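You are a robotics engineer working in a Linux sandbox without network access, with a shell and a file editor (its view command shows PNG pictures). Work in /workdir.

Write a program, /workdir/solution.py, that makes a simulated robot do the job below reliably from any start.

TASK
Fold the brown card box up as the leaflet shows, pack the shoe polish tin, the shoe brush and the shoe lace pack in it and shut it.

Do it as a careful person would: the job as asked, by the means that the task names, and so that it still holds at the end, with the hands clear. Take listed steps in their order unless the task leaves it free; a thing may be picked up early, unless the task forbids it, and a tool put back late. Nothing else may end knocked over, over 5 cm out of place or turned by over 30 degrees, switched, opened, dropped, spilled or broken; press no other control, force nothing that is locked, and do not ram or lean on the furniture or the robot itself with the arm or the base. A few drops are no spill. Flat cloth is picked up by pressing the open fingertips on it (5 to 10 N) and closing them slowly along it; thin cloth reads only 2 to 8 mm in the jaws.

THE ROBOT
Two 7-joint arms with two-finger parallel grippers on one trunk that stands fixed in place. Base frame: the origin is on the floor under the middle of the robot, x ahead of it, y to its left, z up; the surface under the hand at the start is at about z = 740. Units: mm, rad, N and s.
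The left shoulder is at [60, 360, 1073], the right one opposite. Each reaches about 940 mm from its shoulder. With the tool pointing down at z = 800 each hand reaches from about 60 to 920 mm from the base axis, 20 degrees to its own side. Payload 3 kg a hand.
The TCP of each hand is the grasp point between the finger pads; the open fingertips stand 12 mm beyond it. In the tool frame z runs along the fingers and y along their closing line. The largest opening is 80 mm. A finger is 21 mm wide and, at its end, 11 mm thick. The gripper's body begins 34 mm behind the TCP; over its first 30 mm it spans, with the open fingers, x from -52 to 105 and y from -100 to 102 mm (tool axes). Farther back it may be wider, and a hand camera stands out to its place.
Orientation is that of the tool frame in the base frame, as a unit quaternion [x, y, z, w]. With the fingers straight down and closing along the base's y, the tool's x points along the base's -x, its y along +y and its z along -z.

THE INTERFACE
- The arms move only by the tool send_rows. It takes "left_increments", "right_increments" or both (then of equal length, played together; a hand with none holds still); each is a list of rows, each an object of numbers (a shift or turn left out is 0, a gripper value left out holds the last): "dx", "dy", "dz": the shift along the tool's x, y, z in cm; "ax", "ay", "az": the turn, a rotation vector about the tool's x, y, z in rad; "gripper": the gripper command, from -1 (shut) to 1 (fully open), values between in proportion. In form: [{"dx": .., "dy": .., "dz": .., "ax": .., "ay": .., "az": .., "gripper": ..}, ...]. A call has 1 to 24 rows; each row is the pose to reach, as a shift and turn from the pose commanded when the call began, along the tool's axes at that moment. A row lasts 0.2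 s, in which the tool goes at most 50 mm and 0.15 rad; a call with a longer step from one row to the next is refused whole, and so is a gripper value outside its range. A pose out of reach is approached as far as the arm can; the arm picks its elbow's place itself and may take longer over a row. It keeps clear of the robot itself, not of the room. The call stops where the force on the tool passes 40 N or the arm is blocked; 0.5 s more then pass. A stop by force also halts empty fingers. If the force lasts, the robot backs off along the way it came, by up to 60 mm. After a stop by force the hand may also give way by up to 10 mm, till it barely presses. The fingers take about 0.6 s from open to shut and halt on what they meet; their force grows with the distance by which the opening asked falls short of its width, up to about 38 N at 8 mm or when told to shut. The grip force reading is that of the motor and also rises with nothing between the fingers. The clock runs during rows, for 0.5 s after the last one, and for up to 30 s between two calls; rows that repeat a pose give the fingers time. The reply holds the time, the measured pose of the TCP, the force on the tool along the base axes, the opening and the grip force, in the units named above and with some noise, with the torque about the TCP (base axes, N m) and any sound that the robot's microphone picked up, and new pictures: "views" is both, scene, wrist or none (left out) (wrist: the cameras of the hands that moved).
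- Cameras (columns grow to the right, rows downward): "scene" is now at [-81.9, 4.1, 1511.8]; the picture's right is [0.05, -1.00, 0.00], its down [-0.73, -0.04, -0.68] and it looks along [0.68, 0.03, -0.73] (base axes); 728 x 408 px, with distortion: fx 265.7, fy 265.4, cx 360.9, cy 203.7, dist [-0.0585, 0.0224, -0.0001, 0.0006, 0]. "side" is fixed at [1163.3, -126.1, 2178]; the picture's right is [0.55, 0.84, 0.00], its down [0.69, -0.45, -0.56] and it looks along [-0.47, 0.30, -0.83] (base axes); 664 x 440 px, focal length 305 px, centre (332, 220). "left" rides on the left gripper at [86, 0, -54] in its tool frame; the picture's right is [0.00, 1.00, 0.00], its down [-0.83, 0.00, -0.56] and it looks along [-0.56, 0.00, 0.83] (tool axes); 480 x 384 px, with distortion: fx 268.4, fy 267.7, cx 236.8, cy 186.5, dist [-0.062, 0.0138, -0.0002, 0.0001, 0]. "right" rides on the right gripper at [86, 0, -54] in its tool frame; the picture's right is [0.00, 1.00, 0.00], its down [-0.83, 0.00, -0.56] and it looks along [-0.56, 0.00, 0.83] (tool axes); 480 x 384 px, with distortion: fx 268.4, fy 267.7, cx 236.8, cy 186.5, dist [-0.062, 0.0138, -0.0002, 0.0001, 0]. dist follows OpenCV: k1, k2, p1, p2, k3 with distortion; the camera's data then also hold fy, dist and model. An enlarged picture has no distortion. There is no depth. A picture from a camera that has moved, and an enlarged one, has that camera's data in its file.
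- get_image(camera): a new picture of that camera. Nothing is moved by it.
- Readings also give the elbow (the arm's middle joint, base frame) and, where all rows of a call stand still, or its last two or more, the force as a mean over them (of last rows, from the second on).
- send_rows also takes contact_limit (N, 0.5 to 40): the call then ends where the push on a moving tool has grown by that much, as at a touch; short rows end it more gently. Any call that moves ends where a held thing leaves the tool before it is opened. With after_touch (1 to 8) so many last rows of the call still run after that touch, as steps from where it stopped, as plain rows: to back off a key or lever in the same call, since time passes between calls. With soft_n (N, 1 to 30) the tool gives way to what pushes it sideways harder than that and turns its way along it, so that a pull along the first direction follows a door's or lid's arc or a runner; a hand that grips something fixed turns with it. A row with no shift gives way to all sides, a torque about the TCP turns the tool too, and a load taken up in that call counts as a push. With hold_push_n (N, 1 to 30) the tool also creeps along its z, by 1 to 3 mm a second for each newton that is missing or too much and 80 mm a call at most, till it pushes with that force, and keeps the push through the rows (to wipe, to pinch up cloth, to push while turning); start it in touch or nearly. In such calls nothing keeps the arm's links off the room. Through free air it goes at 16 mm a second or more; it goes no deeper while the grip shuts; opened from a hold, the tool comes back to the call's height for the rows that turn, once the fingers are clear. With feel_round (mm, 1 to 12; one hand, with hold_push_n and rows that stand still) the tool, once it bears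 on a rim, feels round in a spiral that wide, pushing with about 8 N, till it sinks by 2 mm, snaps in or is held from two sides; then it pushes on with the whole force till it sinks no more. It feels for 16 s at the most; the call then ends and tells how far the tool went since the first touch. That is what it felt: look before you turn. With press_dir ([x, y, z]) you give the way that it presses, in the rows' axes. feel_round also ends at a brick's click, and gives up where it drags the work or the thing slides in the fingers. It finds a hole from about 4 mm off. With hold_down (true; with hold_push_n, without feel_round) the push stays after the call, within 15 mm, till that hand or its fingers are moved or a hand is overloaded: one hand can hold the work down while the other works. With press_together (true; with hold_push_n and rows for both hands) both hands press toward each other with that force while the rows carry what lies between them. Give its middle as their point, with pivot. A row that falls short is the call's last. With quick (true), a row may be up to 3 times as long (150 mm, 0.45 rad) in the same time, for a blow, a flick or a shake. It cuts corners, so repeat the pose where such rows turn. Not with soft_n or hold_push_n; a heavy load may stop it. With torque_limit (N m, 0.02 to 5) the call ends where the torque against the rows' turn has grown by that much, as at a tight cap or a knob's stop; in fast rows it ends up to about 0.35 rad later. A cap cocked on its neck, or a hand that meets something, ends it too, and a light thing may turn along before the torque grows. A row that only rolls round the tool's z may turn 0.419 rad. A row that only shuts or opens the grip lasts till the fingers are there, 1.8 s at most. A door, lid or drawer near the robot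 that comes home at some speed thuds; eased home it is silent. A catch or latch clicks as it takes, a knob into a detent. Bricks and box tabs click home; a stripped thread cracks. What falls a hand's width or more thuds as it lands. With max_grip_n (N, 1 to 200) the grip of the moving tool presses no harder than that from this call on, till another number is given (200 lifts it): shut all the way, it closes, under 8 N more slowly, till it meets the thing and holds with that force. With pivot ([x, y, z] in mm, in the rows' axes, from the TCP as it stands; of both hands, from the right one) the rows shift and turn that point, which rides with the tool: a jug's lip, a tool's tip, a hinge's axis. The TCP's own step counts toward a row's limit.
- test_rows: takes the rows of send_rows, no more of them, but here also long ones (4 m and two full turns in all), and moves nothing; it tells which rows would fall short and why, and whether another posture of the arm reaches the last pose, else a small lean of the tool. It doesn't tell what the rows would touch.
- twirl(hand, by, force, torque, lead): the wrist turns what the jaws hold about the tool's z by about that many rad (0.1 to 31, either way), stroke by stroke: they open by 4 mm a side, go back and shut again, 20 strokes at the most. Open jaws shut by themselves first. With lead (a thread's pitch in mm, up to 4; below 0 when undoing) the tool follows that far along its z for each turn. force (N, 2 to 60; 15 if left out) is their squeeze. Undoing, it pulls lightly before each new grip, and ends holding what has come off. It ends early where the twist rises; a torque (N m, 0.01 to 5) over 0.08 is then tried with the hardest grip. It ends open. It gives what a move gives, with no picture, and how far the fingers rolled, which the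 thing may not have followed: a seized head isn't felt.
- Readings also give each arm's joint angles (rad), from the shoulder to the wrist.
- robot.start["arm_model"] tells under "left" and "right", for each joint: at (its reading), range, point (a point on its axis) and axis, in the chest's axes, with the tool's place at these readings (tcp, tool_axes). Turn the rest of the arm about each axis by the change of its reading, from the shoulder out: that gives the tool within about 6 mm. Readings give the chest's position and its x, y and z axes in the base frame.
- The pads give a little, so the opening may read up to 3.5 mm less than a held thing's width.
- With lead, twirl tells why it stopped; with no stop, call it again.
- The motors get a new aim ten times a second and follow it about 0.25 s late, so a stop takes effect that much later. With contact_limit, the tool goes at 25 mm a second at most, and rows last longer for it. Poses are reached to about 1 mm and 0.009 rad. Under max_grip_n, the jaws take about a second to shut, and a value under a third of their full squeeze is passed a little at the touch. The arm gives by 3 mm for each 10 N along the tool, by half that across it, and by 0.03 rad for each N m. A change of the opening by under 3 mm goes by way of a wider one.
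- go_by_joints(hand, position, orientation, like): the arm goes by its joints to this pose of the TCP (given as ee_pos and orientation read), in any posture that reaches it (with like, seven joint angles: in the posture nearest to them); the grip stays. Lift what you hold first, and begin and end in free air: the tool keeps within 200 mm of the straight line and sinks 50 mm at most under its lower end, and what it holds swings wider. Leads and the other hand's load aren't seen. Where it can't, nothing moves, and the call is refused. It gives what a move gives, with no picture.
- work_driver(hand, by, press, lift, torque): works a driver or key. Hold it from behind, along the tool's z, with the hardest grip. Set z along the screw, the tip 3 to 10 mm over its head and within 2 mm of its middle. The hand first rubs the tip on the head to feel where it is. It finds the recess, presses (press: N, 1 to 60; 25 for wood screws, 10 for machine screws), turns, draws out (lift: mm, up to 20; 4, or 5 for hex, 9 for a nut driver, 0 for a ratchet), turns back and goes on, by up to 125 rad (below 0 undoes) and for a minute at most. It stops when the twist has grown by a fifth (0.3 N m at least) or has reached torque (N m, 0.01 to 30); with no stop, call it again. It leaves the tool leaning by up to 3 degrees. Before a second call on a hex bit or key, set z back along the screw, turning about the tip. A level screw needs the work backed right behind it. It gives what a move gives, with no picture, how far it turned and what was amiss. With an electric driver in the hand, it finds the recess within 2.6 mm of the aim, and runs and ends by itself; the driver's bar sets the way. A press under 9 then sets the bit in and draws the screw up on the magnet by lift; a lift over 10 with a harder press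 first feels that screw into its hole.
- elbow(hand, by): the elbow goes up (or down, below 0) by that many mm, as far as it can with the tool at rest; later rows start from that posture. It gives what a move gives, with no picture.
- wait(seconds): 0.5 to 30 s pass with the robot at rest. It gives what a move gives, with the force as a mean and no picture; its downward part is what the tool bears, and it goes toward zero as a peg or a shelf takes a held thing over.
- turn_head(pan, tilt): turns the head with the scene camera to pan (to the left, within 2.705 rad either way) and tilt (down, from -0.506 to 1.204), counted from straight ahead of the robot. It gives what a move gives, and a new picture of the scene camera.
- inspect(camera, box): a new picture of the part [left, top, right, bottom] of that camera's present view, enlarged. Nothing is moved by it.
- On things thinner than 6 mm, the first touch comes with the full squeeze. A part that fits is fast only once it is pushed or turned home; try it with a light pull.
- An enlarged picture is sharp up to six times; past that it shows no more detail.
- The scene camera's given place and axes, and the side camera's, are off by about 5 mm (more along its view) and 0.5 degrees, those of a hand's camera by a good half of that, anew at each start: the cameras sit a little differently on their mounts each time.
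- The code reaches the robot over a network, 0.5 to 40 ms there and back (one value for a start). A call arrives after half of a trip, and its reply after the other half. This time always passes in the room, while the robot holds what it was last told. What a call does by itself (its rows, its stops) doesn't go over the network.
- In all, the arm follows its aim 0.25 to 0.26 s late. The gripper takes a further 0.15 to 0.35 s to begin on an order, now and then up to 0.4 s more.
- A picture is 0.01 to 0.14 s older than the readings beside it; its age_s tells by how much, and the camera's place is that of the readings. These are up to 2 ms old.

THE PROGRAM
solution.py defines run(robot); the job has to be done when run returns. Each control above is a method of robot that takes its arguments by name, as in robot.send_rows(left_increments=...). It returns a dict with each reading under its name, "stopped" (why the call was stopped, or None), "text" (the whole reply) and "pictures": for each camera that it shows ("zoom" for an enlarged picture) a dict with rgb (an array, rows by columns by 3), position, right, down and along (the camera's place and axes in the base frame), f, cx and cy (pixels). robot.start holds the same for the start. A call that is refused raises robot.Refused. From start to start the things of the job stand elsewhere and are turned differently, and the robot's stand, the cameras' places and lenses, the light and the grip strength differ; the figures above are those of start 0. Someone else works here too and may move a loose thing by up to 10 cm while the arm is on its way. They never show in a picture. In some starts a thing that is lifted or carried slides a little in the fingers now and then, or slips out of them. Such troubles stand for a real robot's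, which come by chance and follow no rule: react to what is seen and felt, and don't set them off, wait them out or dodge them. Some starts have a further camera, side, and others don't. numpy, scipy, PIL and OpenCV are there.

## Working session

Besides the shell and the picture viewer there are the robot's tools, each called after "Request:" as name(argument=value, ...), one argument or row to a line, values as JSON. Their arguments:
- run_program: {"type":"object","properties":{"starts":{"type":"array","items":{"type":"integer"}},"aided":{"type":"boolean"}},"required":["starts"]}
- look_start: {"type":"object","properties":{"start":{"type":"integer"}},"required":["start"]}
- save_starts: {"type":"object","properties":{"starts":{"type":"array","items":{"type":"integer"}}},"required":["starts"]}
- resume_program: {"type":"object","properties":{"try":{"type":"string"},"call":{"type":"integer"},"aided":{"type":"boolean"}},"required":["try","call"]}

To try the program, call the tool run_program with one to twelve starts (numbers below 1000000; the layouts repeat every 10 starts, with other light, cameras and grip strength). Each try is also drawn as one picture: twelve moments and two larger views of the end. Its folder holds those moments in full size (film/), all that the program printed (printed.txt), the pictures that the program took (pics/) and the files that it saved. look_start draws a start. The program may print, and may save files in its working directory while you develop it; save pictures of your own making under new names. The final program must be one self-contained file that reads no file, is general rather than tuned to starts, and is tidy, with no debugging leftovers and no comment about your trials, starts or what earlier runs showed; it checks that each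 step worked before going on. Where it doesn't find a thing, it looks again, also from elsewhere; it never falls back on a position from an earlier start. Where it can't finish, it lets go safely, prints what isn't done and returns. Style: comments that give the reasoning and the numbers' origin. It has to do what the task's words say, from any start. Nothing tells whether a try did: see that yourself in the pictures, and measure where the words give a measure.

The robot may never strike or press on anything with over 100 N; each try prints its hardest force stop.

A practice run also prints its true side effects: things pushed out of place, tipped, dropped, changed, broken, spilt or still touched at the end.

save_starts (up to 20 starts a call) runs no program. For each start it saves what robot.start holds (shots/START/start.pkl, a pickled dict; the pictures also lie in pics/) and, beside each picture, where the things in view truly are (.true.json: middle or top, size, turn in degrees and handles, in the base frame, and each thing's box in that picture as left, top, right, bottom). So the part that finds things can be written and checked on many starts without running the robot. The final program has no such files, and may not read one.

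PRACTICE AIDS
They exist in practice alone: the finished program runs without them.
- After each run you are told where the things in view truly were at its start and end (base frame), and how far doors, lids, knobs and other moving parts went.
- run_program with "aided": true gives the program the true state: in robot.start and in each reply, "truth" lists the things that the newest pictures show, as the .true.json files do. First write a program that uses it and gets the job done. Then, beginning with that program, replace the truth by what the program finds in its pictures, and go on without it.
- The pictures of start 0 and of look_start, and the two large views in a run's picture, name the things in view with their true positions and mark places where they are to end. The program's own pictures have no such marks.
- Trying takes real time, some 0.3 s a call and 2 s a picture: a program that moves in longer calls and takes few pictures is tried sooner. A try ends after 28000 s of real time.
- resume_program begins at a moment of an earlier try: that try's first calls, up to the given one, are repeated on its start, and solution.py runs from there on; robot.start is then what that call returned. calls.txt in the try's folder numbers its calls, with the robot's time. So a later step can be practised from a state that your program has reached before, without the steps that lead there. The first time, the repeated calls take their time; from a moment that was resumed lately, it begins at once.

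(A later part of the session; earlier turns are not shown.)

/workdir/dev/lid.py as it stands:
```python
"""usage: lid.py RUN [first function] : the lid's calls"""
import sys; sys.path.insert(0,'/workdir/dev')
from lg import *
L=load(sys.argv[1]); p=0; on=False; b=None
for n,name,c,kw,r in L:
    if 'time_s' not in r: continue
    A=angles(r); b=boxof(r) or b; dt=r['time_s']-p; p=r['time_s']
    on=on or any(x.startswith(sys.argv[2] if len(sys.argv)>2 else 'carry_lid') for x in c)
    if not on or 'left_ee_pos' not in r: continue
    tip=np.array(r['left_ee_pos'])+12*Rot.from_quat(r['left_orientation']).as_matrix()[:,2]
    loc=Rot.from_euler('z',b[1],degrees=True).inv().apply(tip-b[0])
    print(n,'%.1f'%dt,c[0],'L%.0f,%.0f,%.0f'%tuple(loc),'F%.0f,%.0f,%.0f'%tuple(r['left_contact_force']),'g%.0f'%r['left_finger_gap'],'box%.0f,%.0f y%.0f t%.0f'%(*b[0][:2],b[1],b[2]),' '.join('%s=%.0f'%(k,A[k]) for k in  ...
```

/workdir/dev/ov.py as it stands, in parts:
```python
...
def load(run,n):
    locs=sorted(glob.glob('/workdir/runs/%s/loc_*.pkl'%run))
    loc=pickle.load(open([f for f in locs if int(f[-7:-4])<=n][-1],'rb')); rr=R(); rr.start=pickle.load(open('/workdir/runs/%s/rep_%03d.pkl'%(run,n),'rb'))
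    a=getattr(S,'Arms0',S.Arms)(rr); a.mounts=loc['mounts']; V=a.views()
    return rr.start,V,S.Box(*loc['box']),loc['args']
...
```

```bash
cd /workdir; cat dev/v2/b_blank.py; cat /tmp/k.py
```

```text
# --------------------------------------------------------------------------------------------------------- the box

CARD = 2.0  # the card's thickness


def mirrored(half):
    return half + [(u, -v) for u, v in reversed(half)]


def strip(u0, u1, v0, v1):
    return [(u0, v0), (u1, v0), (u1, v1), (u0, v1)]


def blank_panels():
    """name: (parent, a point of its crease, the crease's axis, outline), as measured in pictures of the flat blank."""
    front = [(-48.5, 79), (-100.5, 79), (-100.5, 10.5), (-93, 7.4), (-90, 0.1)]
    ear = [(51, 79), (51, 119), (55, 123), (83.5, 123), (98, 98), (99.5, 79)]
    inner = [(-46, 138), (46, 138), (43, 188.5), (8.5, 188.5), (8.5, 190), (-8.5, 190), (-8.5, 188.5), (-43, 188.5)]
    wing = [(103, 73), (107, 86), (117, 98), (129, 108), (144, 117), (176, 117), (191, 73)]
    panels = {'base': (None, None, None, strip(-49, 49, -81, 81)),
              'front': ('base', (-48.5, 0), (0, 1), mirrored(front)),
              'back': ('base', (48.5, 0), (0, -1), strip(48.5, 101, -79, 79)),
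              'lid': ('back', (101, 0), (0, -1), strip(101, 196, -73, 73)),
              'tuck': ('lid', (196, 0), (0, -1), mirrored([(196, 69), (226, 69), (236, 64), (240, 55)]))}
    for side, s in SIDE.items():
        for name, parent, crease, outline in (('front ear', 'front', 79, [(-u, v) for u, v in ear]),
                                              ('back ear', 'back', 79, ear),
                                              ('outer', 'base', 81, strip(-49.5, 49.5, 81, 133)),
                                              ('top', side + ' outer', 133, strip(-47, 47, 133, 138)),
                                              ('inner', side + ' top', 138, inner),
                                              ('wing', 'lid', 73, wing)):
            panels[side + ' ' + name] = (parent, (0, crease * s), (s, 0), [(u, v * s) for u, v in outline])
    return panels


PANELS = blank_panels()


class Box:
    """Where the box lies, and how far the crease of each panel is bent (0 if it is not named)."""

    def __init__(self, origin, yaw, angles=None):
        self.origin, self.yaw, self.angles = np.array(origin, float), float(yaw), angles or {}
        self.frame = turn([0, 0, yaw])

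    def angle(self, name):
        return self.angles.get(name, 0.0)

    def bent(self, angles):
        return Box(self.origin, self.yaw, {**self.angles, **angles})

    def point(self, u, v, h=0.0):
        return self.origin + self.frame @ [u, v, h]

    def local(self, place):
        return (place[:2] - self.origin[:2]) @ self.frame[:2, :2]

    def holds(self, place):
        """Whether this place lies between the folded walls."""
        return bool(np.all(np.abs(self.local(place)) < [47, 76]))

    def pose(self, u, v, h, yaw=0.0, lean=(0.0, 0.0), gap=0.0):
        return Pose(self.point(u, v, h), self.yaw + yaw, self.frame[:2, :2] @ np.array(lean, float), gap)

    def aside(self, pose, by):
        return shifted(pose, by * self.frame[:, 1])

    def turned(self, hand, pose, pivot, degrees):
        """The pose turned about a place on the box by a rotation vector in the box's axes."""
        spin, pivot = turn(self.frame @ degrees), self.point(*pivot)
        return pose_from(hand, pivot + spin @ (pose.tip - pivot), spin @ axes(pose), pose.gap)

    def panels(self):
        """The turns and shifts that take each panel's middle plane from the flat blank to its place in the room."""
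        placed = {'base': (self.frame, self.point(0, 0, CARD / 2))}
        for name, (parent, point, axis, _) in PANELS.items():
            if parent:
                spin, shift = placed[parent]
                fold, point = turn(self.angle(name) * np.array([*axis, 0.0])), np.array([*point, 0.0])
                placed[name] = (spin @ fold, shift + spin @ (point - fold @ point))
        return [np.array(part) for part in zip(*placed.values())]
import sys,glob; sys.path.insert(0,'/workdir/dev')
import numpy as np, kin, lg
exec(''.join(open(f).read() for f in sorted(glob.glob('/workdir/dev/v2/[a-x]_*.py'))))
np.set_printoptions(precision=2,suppress=True,linewidth=200)
L=lg.load('072_start116'); r=[x[4] for x in L if x[0]==251][0]
def boxes(g):
    B={'body':((-33,-104,-110),(33,104,-45)),'block':((-52,-17,-95),(-27,17,-56)),'cam':((72,-15,-88),(105,15,-56)),'link7':((-48,-48,-230),(48,90,-110))}
    for s,nm in((1,'+'),(-1,'-')):
        for k,(t,z0,z1) in enumerate([(10.2,-18,0),(14,-23,-20),(19,-29,-26),(25,-46,-34)]):
            y=sorted([s*g/2,s*(g/2+t)]); B['f%d'%k+nm]=((-10.5,y[0],z0),(10.5,y[1],z1))
    return B
def dist(p,q):
    best=(999,)
    for an,(lo,hi) in boxes(p.gap).items():
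        P=np.stack(np.meshgrid(*[np.linspace(l,h,max(2,int((h-l)/5))) for l,h in zip(lo,hi)]),-1).reshape(-1,3)
        Q=(P@axes(p).T+p.tip-q.tip)@axes(q)
        for bn,(l2,h2) in boxes(q.gap).items():
            e=np.maximum(np.array(l2)-Q,Q-np.array(h2)); d=(np.linalg.norm(np.maximum(e,0),axis=1)+np.minimum(e.max(1),0)).min()
            best=min(best,(round(d),an,bn))
    return best


r=[x[4] for x in L if x[0]==254][0]
PTS={}
for n,(p,_,_,o) in PANELS.items():
    o=np.array(o,float); g=[]
    for a,b in zip(o,np.roll(o,-1,0)): g+=list(np.linspace(a,b,int(np.linalg.norm(b-a)/1.5)+2))
    PTS[n]=np.c_[np.array(g),np.zeros(len(g))]
FOLD={'front':85.5,'back':90,'lid':25,'tuck':114}
for sd in SIDE: FOLD.update({sd+' outer':90,sd+' top':90,sd+' inner':90,sd+' front ear':89,sd+' back ear':89,sd+' wing':88})
def card(p,box):
    out={}
    for (n,P),R,t in zip(PTS.items(),*box.panels()):
        Q=(P@R.T+t-p.tip)@axes(p)
        for bn,(l2,h2) in boxes(p.gap).items():
            e=np.maximum(np.array(l2)-Q,Q-np.array(h2)); d=(np.linalg.norm(np.maximum(e,0),axis=1)+np.minimum(e.max(1),0)).min()-1
            k=bn[:2] if bn[0]=='f' else bn
            out[k]=min(out.get(k,(999,)),(round(d),n))
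    low=min((np.array([[x,y,z] for x in(lo[0],hi[0]) for y in(lo[1],hi[1]) for z in(lo[2],hi[2])])@axes(p).T+p.tip)[:,2].min() for lo,hi in boxes(p.gap).values())-740
    return {k:v for k,v in out.items() if v[0]<25},round(low)

for X,Y,yaw in ((578,30,-4),(578,-30,4),(605,30,4),(605,-30,-4)):
    box=Box([X,Y,740],yaw,FOLD); q=r['right_joint angles']
    def at(u,v,h): return box.pose(u,v,h,-110,(20,56))
    way=[at_wing(box,'right',60,30,92), at(-75, -140, 60),at(-72,-75,33),at(-65, -62, 28)]
    worst=0
    for A,b in zip(way,way[1:]):
      for t in np.linspace(0,1,8):
        p=blend(A,b,t); q,e1,e2=kin.ik('right',p.tip-12*axes(p)[:,2],axes(p),q,pull=0.02); worst=max(worst,e1)
        if X==605 and Y==-30: print('  ',(p.tip-box.origin).round(0),card(p,box.bent({'back':84,'lid':0})),card(p,box)[0],dist(p,carrying(box,115)[0]))
    print(X,Y,q,'%.1f'%worst,'elbow',kin.fk('right',q)[2][3].round(0))
print('   ',dist(way[-1],carrying(box,122)[0]),dist(way[-1],carrying(box,140)[0]),card(way[-1],box),card(way[-1],box.bent({'lid':50,'tuck':118})))
```

```bash
cd /workdir; cat dev/v2/k_look.py dev/v2/m_walls.py
```

```text
# -------------------------------------------------------------------------------------------- looking and checking

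def station(box, hand, yaw=0, lean=0, gap=0):
    """Beside the box, where the hand can turn without reaching the card. lean points it toward the box."""
    s = SIDE[hand]
    return box.pose(-45, 215 * s, 120, yaw * s, (0, -lean * s), gap)


def look(arms, box, angles=None, hinges=(), hands=SIDE, seen=()):
    """Looks at the box, which should have these angles by now, and measures its place, them and the hinges, in the
    new views and those just seen. In doubt it looks from the side too, and if it sees no box, anew from higher up."""
    angles = angles or {}
    box = box.bent(angles)
    out = 125 if len(hands) == 2 else 175  # half a gripper's length apart, and more from a hand that holds the card
    for height in (170, 240):
        views, seen = list(seen), ()
        for u, v, h, yaw in ((-45, out, height, 0), (-20, out + 45, height - 20, -90)):
            views += arms.visit(**{hand: [station(box, hand), box.pose(u, v * SIDE[hand], h, yaw * SIDE[hand])]
                                   for hand in hands})
            found, share = locate(views, box, [*angles, *hinges])
            if share > SURE and all(abs(found.angle(hinge) - angle) < 7 for hinge, angle in angles.items()):
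                break
        if share > LIKELY:
            return found
    raise Failure('the box is not to be seen, or is not shaped as it should be')


def way_out(arms, hand):
    """Opens the fingers a little, gives them time, and draws them back along themselves and then up."""
    loose = arms.aim[hand]._replace(gap=min(arms.gap(hand) + 16, 80))
    back = shifted(loose, -70 * axes(loose)[:, 2])
    return [loose] * 4 + [back, shifted(back, [0, 0, max(TABLE + 120 - back.tip[2], 0)])]


def withdraw(arms, box, hands=SIDE):
    """Takes the hands from wherever a move was stopped to their stations."""
    ways = {}
    for hand in hands:
        way, rest = way_out(arms, hand), station(box, hand)
        ways[hand] = way + [shifted(rest, [0, 0, way[-1].tip[2] - rest.tip[2]]), rest]
    arms.move(20, max_grip_n=200, **ways)


def achieve(arms, box, act, angles, least, hinges=(), hands=SIDE, prepare=None):
    """Acts and looks till the creases in angles, which should come to rest at these, stand at more than least."""
    for _ in range(3):
        box = prepare(arms, box) if prepare else box
        try:
            act(arms, box)
        except Stopped:
            withdraw(arms, box, hands)
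        box = look(arms, box, angles, hinges, hands, arms.views())
        if all(box.angle(hinge) > least for hinge in angles):
            return box
    raise Failure('the crease of the %s does not stay folded' % ' or the '.join(angles))


# ------------------------------------------------------------------------------------ the blank to the table's edge

OVERHANG = 74.0  # the edge lies this far before the base's middle: half of the front wall stands over it


def survey(arms):
    """Finds the blank and the table's edge, and fits the cameras' mounts on the way: the blank is seen with each
    hand turned two ways, which tells a camera's error from the blank's place. Gives the blank and its goal."""
    views = arms.views()
    for nearer in (0, 35, -35):
        # The search covers the table between the arms, and every turn of the blank with its lid away from them.
        box, _ = refine(views, search(views, Box([640, 0, TABLE], 0), 160, 70), (12, 8, 5))
        stand = Box(box.origin - [nearer, 0, 0], 0)
        along = arms.visit(**{hand: stand.pose(-40, 130 * s, 190) for hand, s in SIDE.items()})
        across = arms.visit(**{hand: stand.pose(40, 110 * s, 190, -90 * s) for hand, s in SIDE.items()})
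        box, share = refine(views + along + across, box, (12, 8, 5, 3, 2.5), mounts=list(arms.mounts.values()))
        edge = table_edge(across)
        if share > SURE and edge:
            break
        for mount in arms.mounts.values():
            mount[:] = 0
        views = across
    else:
        raise Failure('the blank or the edge of the table is not to be seen')
    # The hands work low on both sides of the blank, so it goes midway between the things that lie there.
    places = [spot(view, box, name) for view in along + across for name in THINGS]
    sides = [place[1] for place in places if place is not None] + [-340, 340]
    lane = (min(y for y in sides if y > box.origin[1]) + max(y for y in sides if y < box.origin[1])) / 2
    lane = np.clip(lane, -30, 30)  # within this, both hands reach all their poses
    return box, Box([edge[0] + edge[1] * lane + OVERHANG, lane, TABLE], 0)


def drag(arms, box, goal):
    """Slides the blank to its goal under the shut fingers of both hands, pressed 3.5 mm deep (8 N) on its side
    flaps, in strokes of 80 mm at most. The card lags by about a fifth, so each stroke goes that much farther."""
    def at(blank, hand, h):
        # The fingers must press where the table still bears the card at the end of the stroke.
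        short = goal.origin[0] - OVERHANG + 25 - blank.point(0, 150 * SIDE[hand])[0]
        return blank.pose(np.clip(short, 0, 32), 150 * SIDE[hand], h, -blank.yaw)

    def both(h):
        return {hand: at(box, hand, h) for hand in SIDE}
    for _ in range(10):
        found, share = locate(arms.visit(**both(150)), box)
        box = found if share > SURE else look(arms, box)
        shift, swing = goal.origin - box.origin, goal.yaw - box.yaw
        if abs(shift[0]) < 5 and abs(shift[1]) < 10 and abs(swing) < 2.5:
            return box
        part = min(1, 80 / max(np.linalg.norm(goal.point(0, 150 * s) - box.point(0, 150 * s)) for s in (1, -1)))
        shift, swing = part * shift, part * swing
        stroke = [Box(box.origin + shift * [1.25 * t, 1.1 * min(1, 2 * t), 0], box.yaw + 1.25 * swing * t)
                  for t in np.arange(1, 9) / 8]
        arms.move(**both(25))
        if arms.attempt(8, **both(6)) and arms.attempt(3, **both(-1.5)):
            arms.attempt(5, **{hand: [at(blank, hand, -1.5) for blank in stroke] for hand in SIDE})
        arms.move(15, **{hand: arms.raised(hand, 30) for hand in SIDE})
        box = Box(box.origin + shift, box.yaw + swing)
    raise Failure('the blank does not slide to the edge of the table')


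# --------------------------------------------------------------------------------------------- front and back wall

PITCH = 36.0  # the right hand points this far forward at the table's edge, to reach under the card


def press(arms, hand, touch, depth):
    """Holds the card down: lands slowly where the fingertips just touch it, and aims depth mm deeper. The arm is a
    spring of about 2 N/mm, so under 1 N/mm means that the hand has no hold."""
    arms.move(12, **{hand: shifted(touch, [0, 0, 4])})
    for _ in range(3):
        if arms.attempt(2, **{hand: shifted(touch, [0, 0, -depth])}) and arms.force(hand)[2] > depth:
            return
    raise Stopped('the %s hand gets no hold on the card' % hand)


def base_hold(box, h):
    """The left fingers on the base, leaning so that their camera is out of the right hand's way."""
    return box.pose(14, 44, h, -180, (-14, 0), 44)


def flap_hold(box, hand, h):
    """The fingers on the far end of a side flap, from where the hand is clear of the walls and the lid."""
    s = SIDE[hand]
    return box.pose(0, 172 * s, h, -90 * s, (0, -10 * s), 64)


def edge_finger(box, u, h):
    """The right hand's shut fingers at the right end of the front wall, away from the left hand."""
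    return box.pose(u, -66, h, 0, (PITCH, 0))


def way_under(box):
    """Round the front wall's overhanging edge to below it."""
    return [box.pose(-116, -120, 60, 0, (15, 0)), edge_finger(box, -116, -24)]


def under_edge(box, crease, length, angle):
    """The finger's upper face, 16 mm from its end, bears the edge of the card that turns about the crease at u."""
    edge = [crease, 0] + length * ray(180 - angle)
    return edge_finger(box, *(edge + 16 * ray(-max(90 - PITCH, angle)) - 10.5 * ray(PITCH)))


def against_front(box, angle, r=38):
    """The fingertip on the outside of the front wall, r from its crease. Past the angle at which the wall lies
    square to the finger, the tip's other corner takes over."""
    touch = [-48.5, 1] + r * ray(180 - angle) - ray(90 - angle)
    return edge_finger(box, *(touch - 10.5 * ray(PITCH) * np.clip(4 * sind(angle + PITCH), -1, 1)))


def crease_back(arms, box):
    """Breaks the back wall's crease while the blank is flat: the left hand holds the back wall down and the right
    lifts all that lies before it to 56 degrees. Laid down again, the lid stands some 23 degrees off the table,
    room for a finger. The left hand stays on the base, for the blank would now rock over on to its lid."""
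    def hold(h):
        return box.pose(68, 36, h, -180, (-20, 0), 56)
    lift = partial(under_edge, box, 48.5, 149)
    arms.move(left=[hold(70), hold(20)], right=way_under(box))
    press(arms, 'left', hold(4.5), 7)
    arms.move(15, right=[lift(angle) for angle in (-2, 10, 25, 40, 56)])
    arms.wait(2.5)
    arms.move(20, right=[lift(42), lift(30), lift(20), shifted(lift(20), box.frame @ [-35, 0, -5])])
    arms.move(20, left=[hold(45), base_hold(box, 45)])
    press(arms, 'left', base_hold(box, 4), 7.5)


def raise_front(arms, box):
    """Lifts the front wall and pushes it over till its ears' edges meet the side flaps, at about 140 degrees."""
    arms.move(right=way_under(box))
    if arms.force('left')[2] < 7:
        press(arms, 'left', base_hold(box, 4), 7.5)
    arms.move(8, right=[under_edge(box, -48.5, 52, angle) for angle in (0, 20, 40, 55)]
              + [against_front(box, angle) for angle in (75, 90, 105, 122)])
    for angle in range(134, 147, 3):
        arms.move(5, right=[against_front(box, angle)] * 3)
        if np.linalg.norm(arms.force('right')) > 3:  # the crease alone takes 2 N
            break
    arms.wait(3)
    arms.move(12, right=[against_front(box, angle, 40) for angle in (120, 100, 65)])
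    arms.move(right=box.pose(-90, -150, 100, -30, (10, 10)))


def fold_front(arms, box, goal):
    box = achieve(arms, box, crease_back, {'back': 23}, 16, hands=['right'], prepare=partial(drag, goal=goal))
    return achieve(arms, box, raise_front, {'front': 81}, 72, hands=['right'])


def ramp(v, lean):
    """How high over the fingertips' middle a leaning finger is, at the wing's edge, with the tips v from the middle."""
    return 10.5 * sind(lean) + (117 - v + 10.5 * cosd(lean)) * cosd(lean) / sind(lean)


def under_lid(box, angle):
    """The right hand's shut fingers come from the side under the wing, which lies in the lid's plane."""
    lean, v = np.interp(angle, (20, 40), (48, 60)), np.interp(angle, (20, 40), (99, 92))
    below = 11.5 * sind(angle) + ramp(v, lean) * cosd(angle) + 1
    u, h = [48.5, 1] + np.interp(angle, (20, 80), (116, 98)) * ray(angle) - below * ray(angle + 90)
    return box.pose(u, -v, max(h, 11.5), -90, (0, lean))


def behind_lid(box, hand, angle):
    """The wide open hand astride a wing, with the rear pad holding lid and back wall at this angle. Shut fingers
    would bend the wing with their thick roots. The pad slides toward the crease as it goes, so as not to lift."""
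    s, lean, v = SIDE[hand], np.interp(angle, (35, 60), (60, 72)), np.interp(angle, (35, 60), (97, 90))
    u, h = [48.5, 1] + np.interp(angle, (20, 80, 140), (116, 104, 98)) * ray(angle) - ray(angle + 90)
    h -= np.interp(angle, (75, 105), (ramp(v, lean), -10))
    return box.pose(u - 40, v * s, h, 90 * s, (0, -lean * s), 80)


def lift_back(arms, box):
    """Brings the back wall to rest at about 40 degrees, high enough for the open hand. The left hand holds the base
    for this first, hardest part, with the wrist turned so that the lid has room to rise."""
    def hold(h):
        return box.pose(-14, 20, h, gap=50)
    beside = box.aside(under_lid(box, 17), -42)
    arms.move(right=[station(box, 'right'), box.pose(60, -175, 90, -90, (0, 45)), shifted(beside, [0, 0, 22])])
    arms.move(6, right=beside)
    arms.move(15, right=under_lid(box, 17))
    arms.move(left=[arms.raised('left', 85), hold(85), hold(25)])
    press(arms, 'left', hold(2), 6.5)
    arms.move(12, right=[under_lid(box, angle) for angle in (25, 35, 50, 65, 78)])
    arms.wait(1.5)
    arms.move(20, right=[under_lid(box, angle) for angle in (60, 45, 33)])
    arms.move(left=[hold(75), flap_hold(box, 'left', 75)])
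    arms.move(right=box.aside(arms.aim['right'], -45))


def raise_back(arms, box):
    """Takes lid and back wall over to the wall's stop at 140 degrees; the lid gives by some 8 more."""
    behind = partial(behind_lid, box, 'right')
    if box.angle('back') < 32:
        lift_back(arms, box)
    else:
        arms.move(left=[station(box, 'left', -90, 10, 64), flap_hold(box, 'left', 60)],
                  right=station(box, 'right', 90, 60, 80))
    first = max(32, box.angle('back') - 8)
    arms.move(right=box.aside(behind(first), -45))
    arms.grip('right', 80)
    press(arms, 'left', flap_hold(box, 'left', 3.8), 8)
    angles = [first] + [angle for angle in (45, 60, 75, 90, 105, 120, 132, 143, 148) if angle > first]
    arms.move(15, right=[behind(angle) for angle in angles])
    arms.wait(7)
    arms.move(20, right=[behind(angle) for angle in (130, 115, 100, 90, 75)])
    arms.move(right=box.aside(arms.aim['right'], -70))
    arms.move(15, left=arms.raised('left', 50))


def fold_back(arms, box):
    return achieve(arms, box, raise_back, {'back': 81}, 72, ['front'])


# ------------------------------------------------------------------------------------------------------------ ears

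def hook_ears(arms, box, hand, ears):
    """Turns flat ears in by about 45 degrees, with the hand slanting in from the side: an upright one would meet
    the lid's wing. It pushes low down, since a push high on an ear tips the wall instead."""
    s = SIDE[hand]

    def at(u, v, gap, h=12, lean=42):
        return box.pose(u, v * s, h, 90 * s, (0, -lean * s), gap)
    if 'back' in ears:
        # The open hand goes astride the ear; as it shuts, the rear finger draws the ear forward.
        arms.move(**{hand: [at(28, 170, 80, 70), at(28, 145, 80, 32)]})
        arms.move(8, **{hand: at(28, 120, 80)})
        arms.grip(hand, 30)
        arms.move(8, **{hand: [at(12, 108, 30), at(4, 96, 30, 16, 52)] + [at(4, 86, 30, 23, 60)] * 5})
        arms.move(25, **{hand: [at(0, 125, 30, 26, 56), at(0, 150, 30, 30)]})
    if 'front' in ears:
        arms.move(25, **{hand: at(-76, 150, 0, 30)})
        arms.move(8, **{hand: [at(-76, 120, 0), at(-48, 118, 0), at(-33, 108, 0)] + [at(-25, 96, 0, 14, 48)] * 4})
        arms.move(25, **{hand: at(-42, 128, 0, 18)})
    arms.move(25, **{hand: at(-68, 165, 0, 55, 20)})


# For each ear: the height and forward lean of the shut fingers, their way (u, v) in an arc round the ear's crease
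# at (+-48.5, 79) till the ear is at about 155 degrees, and their way out between the two ears.
SWEEP = {'back': (17, 17, [(27, 134), (26, 122), (18, 110), (14, 99), (13, 86), (16, 74), (22, 65), (31, 59)],
                  [(14, 70), (9, 112)]),
         'front': (15, 0, [(-34, 148), (-36, 126), (-25, 112), (-14, 94), (-12, 76), (-16, 66), (-26, 56)],
                   [(-12, 70), (-10, 112)])}


def sweep_ear(arms, box, hand, ear):
    height, lean, (start, *arc), out = SWEEP[ear]

    def at(u, v, h=height):
        return box.pose(u, v * SIDE[hand], h, 0, (lean, 0))
    arms.move(25, **{hand: [at(0.7 * start[0], 158, 40), at(*start)]})
    arms.move(8, **{hand: [at(*place) for place in arc]})
    arms.wait(3)
    arms.move(15, **{hand: [at(*place) for place in out] + [at(6, 148, 28)]})


def turn_ears_in(arms, box, hand):
    """Folds the ears on this hand's side that are not in yet, while the other hand holds the far side flap."""
    other = OTHER[hand]
    angle = {ear: box.angle('%s %s ear' % (hand, ear)) for ear in SWEEP}
    flat = [ear for ear in SWEEP if angle[ear] < 50]
    arms.move(**{hand: [station(box, hand), station(box, hand, 90, 42, 80) if flat else station(box, hand)],
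                 other: [station(box, other), station(box, other, -90, 10, 64), flap_hold(box, other, 60)]})
    press(arms, other, flap_hold(box, other, 3.8), 8)
    if flat:
        hook_ears(arms, box, hand, flat)
    arms.move(**{hand: box.pose(-68, 165 * SIDE[hand], 55, 0, (10, 0))})
    for ear in SWEEP:
        if angle[ear] < 82:
            sweep_ear(arms, box, hand, ear)
    arms.move(**{hand: box.pose(-10, 170 * SIDE[hand], 70), other: flap_hold(box, other, 60)})


def fold_ears(arms, box):
    for hand in ('right', 'left'):
        # Under 78 degrees an ear's lower edge still stands on the side flap and keeps it from rising.
        ears = {hand + ' front ear': 88, hand + ' back ear': 88}
        box = achieve(arms, box, partial(turn_ears_in, hand=hand), ears, 78, ['front', 'back'])
    return box


# ------------------------------------------------------------------------------------------------------ side walls

def front_pinch(box, hand, angle, r=35, gap=0):
    """The fingers astride the front wall at this angle, r from its crease, and leaning out of the other's way."""
    s = SIDE[hand]
    upright = box.pose(-48.5, 52 * s, 1 + r, -90 * s, (0, -28 * s), gap)
    return box.turned(hand, upright, (-48.5, 0, 1), [0, angle - 90, 0])


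def take_front(arms, box, holder, angle=86):
    """Pinches the front wall: a firm hold on the box, by which that wall can also be set upright."""
    arms.move(**{holder: [station(box, holder), station(box, holder, -90, 28, 36),
                          front_pinch(box, holder, angle, 90, 36)], OTHER[holder]: station(box, OTHER[holder])})
    arms.move(15, **{holder: front_pinch(box, holder, angle, gap=36)})
    arms.grip(holder, 0)


def leave_front(arms, box, holder):
    s = SIDE[holder]
    arms.grip(holder, 30)
    arms.move(**{holder: [front_pinch(box, holder, 86, 75, 30),
                          box.pose(-68, 190 * s, 80, -90 * s, (0, -10 * s), 30)]})


def right_back(arms, box, hand):
    """Folding its ears has drawn the back wall outward; a push to just past upright brings it back to 80 degrees."""
    out = 70 * SIDE[hand]
    arms.move(**{hand: [station(box, hand, 90, 40, 80), box.aside(behind_lid(box, hand, 64), out)]})
    arms.move(15, **{hand: behind_lid(box, hand, 64)})
    arms.move(10, **{hand: [behind_lid(box, hand, angle) for angle in (80, 97, 97, 97, 72)]})
    arms.move(**{hand: [box.aside(arms.aim[hand], out), station(box, hand, 90, 40)]})


def raise_side(arms, box, hand, front):
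    """The holder rolls the box by 8 degrees, which lifts this side's flap off the table. The shut fingers go under
    it and push it upright, nearer and nearer to its crease so that only that one bends. It springs back to 45."""
    s, holder = SIDE[hand], OTHER[hand]

    def at(v, h, lean=36):
        return box.pose(-22, v * s, h, 90 * s, (0, -lean * s))

    def scoop(angle, r, lean):
        """The tip's upper corner on the outside of the flap at this angle, r from its crease."""
        inward, h = [0, 1] + r * ray(180 - angle) - ray(90 - angle) - 10.5 * ray(lean)
        return at(81 - inward, h, lean)

    def rolled(degrees):
        return box.turned(holder, front_pinch(box, holder, front), (0, -81 * s, 0), [degrees * s, 0, 0])
    arms.move(**{hand: [station(box, hand, 90, 36), at(210, 60)]})
    arms.move(15, **{hand: at(210, 13)})
    arms.move(5, **{holder: [rolled(4), rolled(8)]})
    arms.move(12, **{hand: at(172, 13)})
    arms.move(8, **{holder: [rolled(4), rolled(0)], hand: [at(172, 18), scoop(15, 86, 42)]})
    arms.move(10, **{hand: [scoop(30, 80, 52), scoop(45, 72, 58), scoop(60, 60, 60), scoop(75, 42, 60),
                            scoop(90, 32, 61)]})
    # An ear's corner stands above the side wall's top unless its own wall is at 83 degrees or more.
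    arms.move(5, **{holder: front_pinch(box, holder, 86)})
    arms.wait(1)
    arms.move(20, **{hand: [scoop(70, 44, 60), scoop(48, 70, 60), at(190, 45, 55)]})


def fork(box, hand, inward, h, tilt, gap=34):
    """The fingers closing along v, tilted toward the box, with the inner pad's end this far inside the side crease."""
    s = SIDE[hand]
    inward, h = [inward, h] - gap / 2 * ray(tilt)
    return box.pose(-7, (81 - inward) * s, h, 0, (0, -tilt * s), gap)


def roll_over(arms, box, hand):
    """The inner finger sets the flap upright, and goes on over the wall's top and down inside, folding the two top
    creases; the outer finger comes down outside the wall and keeps it from giving way."""
    at = partial(fork, box, hand)
    if box.angle(hand + ' inner') < 25:
        arms.move(**{hand: [station(box, hand, gap=34), at(-115, 62, 27)]})
        arms.move(14, **{hand: [at(-72, 60, 27), at(-42, 76, 27), at(-12, 84, 25)]})
        arms.move(8, **{hand: [at(10, 80, 25), at(23, 68, 25)]})
    else:
        # A flap that has sprung back from a first go is hooked over already, and it takes the outer finger of the
        # wide open hand to set it upright.
        arms.move(**{hand: [station(box, hand, gap=80), at(-20, 72, 30, 80)]})
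        arms.move(8, **{hand: at(66, 72, 30, 80)})
    arms.move(6, **{hand: [at(28, 56, 25), at(30, 43, 15), at(31, 26, 0)]})
    arms.move(3, **{hand: at(28, 26, 0)})
    arms.grip(hand, 22)
    arms.move(5, **{hand: [at(19, 24, 0, 22), at(18, 13, 0, 22)]})
    arms.move(3, **{hand: at(13.5, 13, 0, 22)})


def latch(arms, box, hand, clicks):
    """Pinches the doubled wall, which slides the tab along the floor to its slot, and presses on the wall's top with
    the gripper's body, with 28 N, till the tab has crept in and there are more clicks than these."""
    for force in (14, 28):
        if arms.grip(hand, 0, max_grip_n=force) < 8.5:  # outer wall, ear and inner wall make 6 mm
            break
    # Now a light grip, so that the pads can slide down the outer wall. Should they stick, 14 mm still make under 40 N.
    arms.attempt(1.5, max_grip_n=5, **{hand: [fork(box, hand, 6.5, -1, 0, 0)] * 3})
    for _ in range(20):
        if arms.clicks > clicks:
            break
        # The hand gives way sideways, so that it neither drags the box nor leans the wall.
        force = arms.force(hand)
        shift = np.r_[np.clip(force[:2] / 5, -2, 2), -np.clip((28 - force[2]) / 2.2, -2, 3)]
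        arms.attempt(1, **{hand: [shifted(arms.aim[hand], shift)] * 10})
    # Wide open, or a finger would lift the box on the way out.
    arms.grip(hand, 40, max_grip_n=200)
    arms.move(**{hand: [box.pose(-7, 79 * SIDE[hand], 75, gap=40), box.pose(-75, 180 * SIDE[hand], 90, gap=40)]})


def roll_in(arms, box, hand):
    """Rolls and presses till the tab clicks. A wall that stays up after three silent goes is held by its tab too."""
    outer, top, inner = (hand + ' ' + part for part in ('outer', 'top', 'inner'))
    clicks = arms.clicks
    for _ in range(3):
        try:
            roll_over(arms, box, hand)
            latch(arms, box, hand, clicks)
        except Stopped:
            withdraw(arms, box, [hand])
        if arms.clicks > clicks:
            break
        # Unlatched, the flap's three creases spring back to 0.6 of their 90 degrees.
        box = look(arms, box.bent({outer: 54, top: 54, inner: 54}), hinges=[outer, inner], hands=[hand])
    if arms.clicks == clicks and box.angle(outer) < 75:
        raise Failure('the tab of the %s wall does not click in' % hand)
    return box.bent({outer: 90, top: 90, inner: 90, hand + ' front ear': 89, hand + ' back ear': 89})


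def fold_side(arms, box, hand, first):
    """One hand raises a side flap and rolls it in over the ears, while the other holds the front wall."""
    holder, outer = OTHER[hand], hand + ' outer'
    front = 80 if first else 86  # the first flap passes the ears more easily with the front wall a little out
    take_front(arms, box, holder, 76 if first else 86)
    if first:
        arms.move(5, **{holder: front_pinch(box, holder, front)})
        right_back(arms, box, hand)
    box = box.bent({'front': 86, 'back': 82})
    box = achieve(arms, box, partial(raise_side, hand=hand, front=front), {outer: 45}, 33, ['back'], [hand])
    box = roll_in(arms, box, hand)
    leave_front(arms, box, holder)
    box = look(arms, box, {outer: 90}, ['back'])
    if box.angle(outer) < 80:
        raise Failure('the %s wall does not stay up' % hand)
    return box


def fold_sides(arms, box):
    return fold_side(arms, fold_side(arms, box, 'right', True), 'left', False)
```

```bash
cd /workdir; ls runs | awk -F_ '$1>=55' | tr '\n' ' '; echo; for r in 072_start110 072_start111 072_start113 072_start114 072_start115 072_start116 067_start112 067_start117 068_start107; do echo == $r; python3 dev/lid.py $r check_flaps 2>/dev/null | cut -c1-100 | sed -n 3,9p | sed 's/LLidw.*//'; done
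```

```text
055_start7 056_start7 057_start7 058_start7 059_start7 060_start11 060_start13 060_start16 061_start13 062_start10 062_start12 062_start14 062_start15 062_start17 062_start18 062_start19 063_start10 063_start17 063_start18 063_start20 063_start21 063_start22 063_start23 063_start24 064_start25 064_start26 064_start27 064_start28 065_start25 066_start100 066_start101 066_start102 066_start103 066_start104 066_start105 066_start106 066_start107 066_start108 066_start109 067_start102 067_start107 067_start112 067_start117 068_start107 069_start102 070_start112 071_start0 072_start110 072_start111 072_start113 072_start114 072_start115 072_start116 073_start116 074_start30 074_start31 074_start32 074_start33 074_start34 074_start35 074_start37 
== 072_start110
278 5.5 check_flaps:5 L48,0,142 F-1,-1,1 g37 box600,22 y-3 t0 bW=84 Lid=-0 tuck=102 
279 1.4 side_look:2 L49,-0,142 F-0,1,1 g37 box600,23 y-3 t0 bW=84 Lid=0 tuck=102 
280 6.4 carry_lid:3 L40,-2,111 F0,0,1 g28 box564,21 y1 t2 bW=92 Lid=-4 tuck=145 
281 1.6 carry_lid:3 L19,-2,96 F-0,0,10 g38 box572,21 y1 t0 bW=92 Lid=12 tuck=130 
282 1.5 lower_:8 L-5,-1,95 F0,0,4 g80 box572,20 y1 t0 bW=92 Lid=20 tuck=78 
283 1.2 lower_:8 L-14,-0,84 F-0,0,4 g80 box573,21 y0 t0 bW=92 Lid=34 tuck=77 
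284 1.1 lower_:8 L-16,-0,79 F-2,4,18 g80 box572,21 y0 t0 bW=92 Lid=40 tuck=75 
== 072_start111
264 5.0 check_flaps:5 L47,-2,143 F-1,-1,1 g37 box601,-14 y1 t0 bW=84 Lid=2 tuck=99 
265 1.3 side_look:2 L47,-2,143 F0,0,2 g37 box601,-13 y1 t0 bW=84 Lid=2 tuck=99 
266 10.5 carry_lid:3 L4,-3,111 F-0,-0,2 g37 box601,-14 y1 t0 bW=88 Lid=28 tuck=114 
267 1.1 side_look:2 L5,-3,111 F-0,-0,3 g37 box601,-14 y1 t0 bW=88 Lid=28 tuck=114 
268 2.4 carry_lid:3 L-16,-4,79 F-1,0,2 g37 box601,-13 y2 t0 bW=89 Lid=58 tuck=118 
269 1.2 carry_lid:3 L-23,-5,69 F-1,-0,1 g38 box601,-12 y3 t0 bW=89 Lid=69 tuck=110 
270 1.8 carry_lid:3 L-31,-4,70 F-1,0,2 g55 box598,-14 y3 t0 bW=90 Lid=70 tuck=98 
== 072_start113
265 4.9 check_flaps:5 L54,-3,142 F-0,1,1 g38 box589,-2 y-3 t0 bW=84 Lid=-1 tuck=104 
266 1.3 side_look:2 L53,-4,142 F-1,-1,2 g38 box590,-1 y-3 t0 bW=84 Lid=-1 tuck=104 
267 6.3 carry_lid:3 L5,-6,111 F-0,-1,2 g36 box590,-1 y-3 t0 bW=89 Lid=28 tuck=116 
268 1.1 side_look:2 L4,-6,110 F-1,-1,2 g36 box590,0 y-2 t0 bW=89 Lid=28 tuck=116 
269 2.4 carry_lid:3 L-16,-6,78 F1,1,2 g36 box590,0 y-1 t0 bW=91 Lid=55 tuck=122 
270 1.1 carry_lid:3 L-22,-6,70 F-1,1,3 g37 box590,-2 y-1 t0 bW=92 Lid=65 tuck=116 
271 1.7 carry_lid:3 L-31,-6,69 F0,0,1 g56 box588,-2 y-1 t0 bW=92 Lid=68 tuck=100 
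== 072_start114
269 5.0 check_flaps:5 L48,-2,143 F0,-0,2 g37 box593,11 y-1 t0 bW=83 Lid=4 tuck=98 
270 1.3 side_look:2 L48,-2,143 F-0,0,0 g37 box593,11 y-1 t0 bW=83 Lid=4 tuck=98 
271 11.2 carry_lid:3 L4,-4,111 F1,1,2 g40 box592,10 y0 t0 bW=90 Lid=26 tuck=112 
272 7.3 shut_lid:10 L12,-4,180 F0,-0,-1 g56 box589,10 y2 t0 bW=90 Lid=11 tuck=63 
273 1.8 look_at_lid:2 L-17,210,150 F0,1,-0 g0 box589,10 y2 t0 tuck=63 
274 1.3 look_at_lid:6 L-17,210,150 F-0,-0,-0 g0 box589,10 y2 t0 Lid=11 
276 9.0 reopen:8 L93,176,110 F0,0,0 g80 box589,10 y2 t0 
== 072_start115
253 4.8 check_flaps:5 L50,-1,144 F0,-0,1 g37 box592,-2 y-4 t0 bW=84 Lid=-0 tuck=100 
254 1.4 side_look:2 L50,-1,144 F-0,1,1 g37 box592,-2 y-4 t0 bW=84 Lid=0 tuck=100 
255 6.2 carry_lid:3 L7,-5,112 F1,-1,2 g37 box589,-3 y-2 t0 bW=89 Lid=25 tuck=116 
256 1.6 carry_lid:3 L-8,-4,90 F0,0,1 g37 box590,-4 y-2 t0 bW=90 Lid=45 tuck=124 
257 1.5 lower_:8 L-12,-4,94 F0,-1,-0 g80 box570,-4 y0 t0 bW=91 Lid=26 tuck=68 
258 1.2 lower_:8 L-15,-3,84 F1,2,3 g80 box565,-4 y0 t0 bW=91 Lid=35 tuck=68 
259 1.1 lower_:8 L-16,-4,80 F-0,6,21 g80 box564,-4 y0 t0 bW=92 Lid=38 tuck=67 
== 072_start116
253 5.6 check_flaps:5 L48,1,143 F-0,-1,2 g37 box598,2 y-1 t0 bW=84 Lid=0 tuck=100 
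254 2.0 side_look:2 L48,0,143 F-0,1,1 g37 box598,3 y-1 t0 bW=84 Lid=0 tuck=100 
255 10.2 carry_lid:3 L3,-2,111 F-0,-0,2 g38 box598,2 y0 t0 bW=90 Lid=27 tuck=114 
256 1.6 carry_lid:3 L-10,-1,90 F-0,0,1 g38 box598,1 y1 t0 bW=90 Lid=44 tuck=122 
257 1.5 lower_:8 L-12,-1,94 F0,0,1 g80 box577,0 y3 t0 bW=92 Lid=25 tuck=68 
258 1.1 lower_:8 L-14,-0,84 F0,-1,2 g80 box571,-1 y3 t0 bW=92 Lid=35 tuck=67 
259 1.2 lower_:8 L-16,-0,80 F2,3,21 g80 box571,-1 y3 t0 bW=92 Lid=38 tuck=66 
== 067_start112
263 4.7 check_flaps:5 L51,-0,142 F-1,-0,2 g38 box599,5 y-1 t0 bW=84 Lid=0 tuck=102 
264 1.3 side_look:2 L51,0,142 F-1,-0,1 g38 box599,5 y-1 t0 bW=84 Lid=0 tuck=102 
265 7.5 carry_lid:3 L11,-2,111 F-1,0,1 g37 box593,2 y3 t0 bW=92 Lid=18 tuck=123 
266 1.1 side_look:2 L11,-1,111 F-0,0,1 g37 box593,2 y3 t0 bW=92 Lid=18 tuck=124 
267 2.7 carry_lid:3 L-15,-1,77 F-0,-0,2 g37 box593,3 y3 t0 bW=92 Lid=54 tuck=125 
268 1.1 carry_lid:3 L-19,-2,67 F-1,1,1 g37 box593,2 y3 t0 bW=92 Lid=65 tuck=123 
269 1.3 carry_lid:3 L-25,-2,64 F-0,-1,5 g39 box592,2 y2 t0 bW=92 Lid=75 tuck=111 
== 067_start117
250 4.9 check_flaps:5 L50,-3,143 F-0,0,0 g37 box600,16 y-3 t0 bW=84 Lid=0 tuck=100 
251 1.3 side_look:2 L50,-3,143 F0,1,2 g37 box600,16 y-3 t0 bW=84 Lid=0 tuck=100 
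252 6.5 carry_lid:3 L3,-4,112 F1,0,1 g37 box600,15 y-3 t0 bW=88 Lid=30 tuck=112 
253 1.1 side_look:2 L4,-4,112 F-0,-0,4 g37 box600,15 y-3 t0 bW=88 Lid=30 tuck=112 
254 2.4 carry_lid:3 L-18,-5,80 F-0,2,2 g37 box602,16 y1 t0 bW=88 Lid=60 tuck=114 
255 1.1 carry_lid:3 L-24,-6,68 F-1,0,1 g37 box603,15 y1 t0 bW=88 Lid=70 tuck=110 
256 1.3 carry_lid:3 L-30,-4,62 F1,-0,1 g37 box601,15 y1 t0 bW=88 Lid=82 tuck=94 
== 068_start107
```

```bash
cd /workdir; cat dev/kin.py | head -60; diff dev/v2_072/r_lid.py dev/v2_066/r_lid.py | head -80
```

```text
import numpy as np, pickle
from scipy.spatial.transform import Rotation as Rot
S=pickle.load(open('/workdir/shots/0/start.pkl','rb'))
CH=np.array([0,0,1073.])
def fk(h,q):
    m=S['arm_model'][h]; R=np.eye(3); t=np.zeros(3); pts=[];axs=[]
    for i in range(7):
        p=np.array(m['point'][i]); a=np.array(m['axis'][i]); a/=np.linalg.norm(a)
        pts.append(R@p+t+CH); axs.append(R@a)
        Ri=Rot.from_rotvec(a*(q[i]-m['at'][i])).as_matrix()
        t=t+R@(p-Ri@p); R=R@Ri
    return R@np.array(m['tcp'])+t+CH, R@np.array(m['tool_axes']).T, np.array(pts), np.array(axs)
def ik(h,p,Rt,q0,n=60,pull=0.0):
    m=S['arm_model'][h]; rg=np.array(m['range']); q=np.array(q0,float)
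    for _ in range(n):
        P,R,pts,axs=fk(h,q)
        e=np.r_[(p-P)/300,Rot.from_matrix(Rt@R.T).as_rotvec()]
        J=np.vstack([np.cross(axs,P-pts).T/300,axs.T])
        Ji=J.T@np.linalg.inv(J@J.T+1e-3*np.eye(6))
        dq=Ji@e+pull*(np.eye(7)-Ji@J)@(rg.mean(1)-q)
        q=np.clip(q+dq*min(1,0.3/max(1e-9,abs(dq).max())),rg[:,0],rg[:,1])
        if np.linalg.norm(e)<1e-4: break
    return q,np.linalg.norm(e[:3])*300,np.linalg.norm(e[3:])
38c38
<     """While the other hand holds the tuck flap, the front finger pushes the wing round its crease, and the jaws then
---
>     """While the other hand holds the tuck flap, the rear finger pushes the wing round its crease, and the jaws then
73,78c73,76
< # the pad's distance along the lid and behind it, the hand's forward lean and its opening. The hand turns less than
< # the lid, which keeps its front finger 6 mm over the wall. With the flap's edge 10 mm behind the wall the jaws open,
< # so that it springs against the wall and comes down clear of the things; the rear finger takes the lid home.
< CARRY = np.array([(84, 54, 89, 6, -6, WEDGE), (105, 49.3, 70, 2.8, -9, WEDGE), (115, 47, 61, 1, -6, WEDGE),
<                   (122, 47, 56.5, 1, 0, WEDGE), (146, 47, 56, 1, 22, WEDGE), (157, 47, 56, 1, 20, WEDGE),
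<                   (160, 47, 57, 1, 8, 55), (170, 47, 58, 1, 3, 55), (180, 47, 58, 1, -10, 55)])
---
> # the pad's distance along the lid and behind it, and the hand's forward lean. The hand turns less than the lid, so
> # that its front finger is drawn up the flap ahead of the wall, and at the end the rear finger bears on the lid.
> CARRY = np.array([(84, 54, 89, 6, -6), (105, 49.3, 70, 2.8, -9), (115, 47, 61, 1, -6), (122, 47, 56.5, 1, 0),
>                   (155, 47, 56, 1, 31), (163, 47, 58, 1, 17), (170, 47, 58, 1, 8), (180, 47, 58, 1, -10)])
81,82c79,80
< def break_tuck(arms, box):
<     """The left hand breaks the flap's crease by turning its pinch, and lets go."""
---
> def fold_tuck(arms, box):
>     """The left hand breaks the flap's crease by turning its pinch, then takes it round with the rear finger."""
90,96c88
<     arms.move(left=bent(at(10, 55, 20), 35))
< 
< 
< def wedge_tuck(arms, box):
<     """The left hand's front finger takes the flap round, and the jaws close in. Then the right hand can let go."""
<     at = partial(at_tuck, box, 'left')
<     arms.move(left=at(14, 58, 60))
---
>     arms.move(left=[bent(at(10, 55, 20), 35), at(14, 58, 60)])
99d90
<     leave_wing(arms, box, 'right', 40)
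103,105c94,96
<     hinge, along, behind, lean, gap = (np.interp(angle, CARRY[:, 0], column) for column in CARRY.T[1:])
<     u, h = [hinge, HINGE[1]] + along * ray(angle) + behind * ray(angle - 90) - gap / 2 * ray(lean)
<     return box.pose(u, 0, h, -90, (lean, 0), gap)
---
>     hinge, along, behind, lean = (np.interp(angle, CARRY[:, 0], column) for column in CARRY.T[1:])
>     u, h = [hinge, HINGE[1]] + along * ray(angle) + behind * ray(angle - 90) - WEDGE / 2 * ray(lean)
>     return box.pose(u, 0, h, -90, (lean, 0), WEDGE)
109c100
<     """The flap may slide in the jaws on the way, so a stop for that is no reason to give up."""
---
>     """The flap is meant to slide out of the jaws on the way, so a stop for that is no reason to give up."""
111,113c102,103
<     if not (arms.attempt(step, left=way, **options)
<             or arms.lost_hold() and arms.attempt(step, left=way[-1], **options)):
<         raise Stopped('the lid meets something on its way down')
---
>     return (arms.attempt(step, left=way, **options)
>             or arms.lost_hold() and arms.attempt(step, left=way[-1], **options))
142,151c132,134
< def lower_lid(arms, box):
<     """Takes the lid down, presses it home with 5 N and holds it while its crease sets; then leaves it slowly."""
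<     carry_lid(arms, box, 6, (95, 105, 115))
<     box = recentred(arms, box, {'right wing': 89, 'tuck': 116, 'back': 91, 'lid': 25})
<     carry_lid(arms, box, 6, (122, 135, 146))
<     # The flap's edge passes the wall's top at about 152 degrees. If it lands on the wall, it is not forced.
<     carry_lid(arms, box, 4, [157], contact_limit=5)
<     carry_lid(arms, box, 4, [160] * 4)
<     arms.attempt(4, contact_limit=12, left=[carrying(box, 170), carrying(box, 180)])
<     for _ in range(6):
---
> def press_lid(arms):
>     """Presses the lid home with 5 N and holds it while its crease sets; then the hand leaves, slowly at first."""
>     for _ in range(4):
160,161c143,145
< def look_at_lid(arms, box):
<     """Looks from the right, and in doubt from the left, for a lid that is shut or has sprung half open."""
---
> def is_shut(arms, box):
>     """Looks from the right, and in doubt from the left. A shut lid is bent by about 90 degrees."""
>     shut = {'right wing': 89, 'tuck': 88, 'back': 90, 'lid': 90}
163,195c147,151
<     for hand in ('right', 'left'):
<         if hand == 'left':
<             arms.move(left=way_to_wing(box, 'left'))
<         views, fits = arms.visit(**{hand: at_wing(box, hand, 60, 30, 92)}), []
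```

```bash
cd /workdir; ls shots | head -30 | tr '\n' ' '; python3 - <<'E'
import json,glob
for s in range(10):
    f=sorted(glob.glob(f'shots/{s}/pics/*scene*.true.json'))
    if not f: continue
    d=json.load(open(f[0]))
    if s==0: print(str(d)[:600])
    th=d if isinstance(d,list) else d.get('things',d)
    print(s,[(t['name'][:14],[round(x) for x in (t.get('middle') or t.get('top'))],[round(x) for x in t.get('size',[])]) for t in th if not any(k in t['name'] for k in ('wall','ear','flap','wing','lid'))])
E
```

```text
0 1 10 11 12 13 14 15 16 17 18 19 2 3 4 5 6 7 8 9 {'time_s': 0.0, 'things': [{'name': 'brown card box', 'centre': [659.0, 35.0, 741.0], 'size': [161.0, 97.0, 2.0], 'yaw': -127.0, 'tilt': 0, 'foot_top_z': [740.0, 742.0], 'box': [340, 184, 386, 216]}, {'name': 'shoe polish tin', 'centre': [605.0, 292.0, 749.0], 'size': [50.0, 50.0, 19.0], 'yaw': -121.0, 'tilt': 0, 'foot_top_z': [740.0, 759.0], 'box': [289, 200, 303, 211]}, {'name': 'brown card box inside', 'top': [662.0, 33.0, 742.0], 'size': [122.0, 71.0], 'yaw': -127.0}, {'name': 'shoe brush', 'centre': [641.0, -268.0, 751.0], 'size': [80.0, 26.0, 23.0], 'yaw': -54.0, 'tilt': 0, 'foot_top_z':Traceback (most recent call last):
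  File "<stdin>", line 8, in <module>
TypeError: 'NoneType' object is not iterable
```

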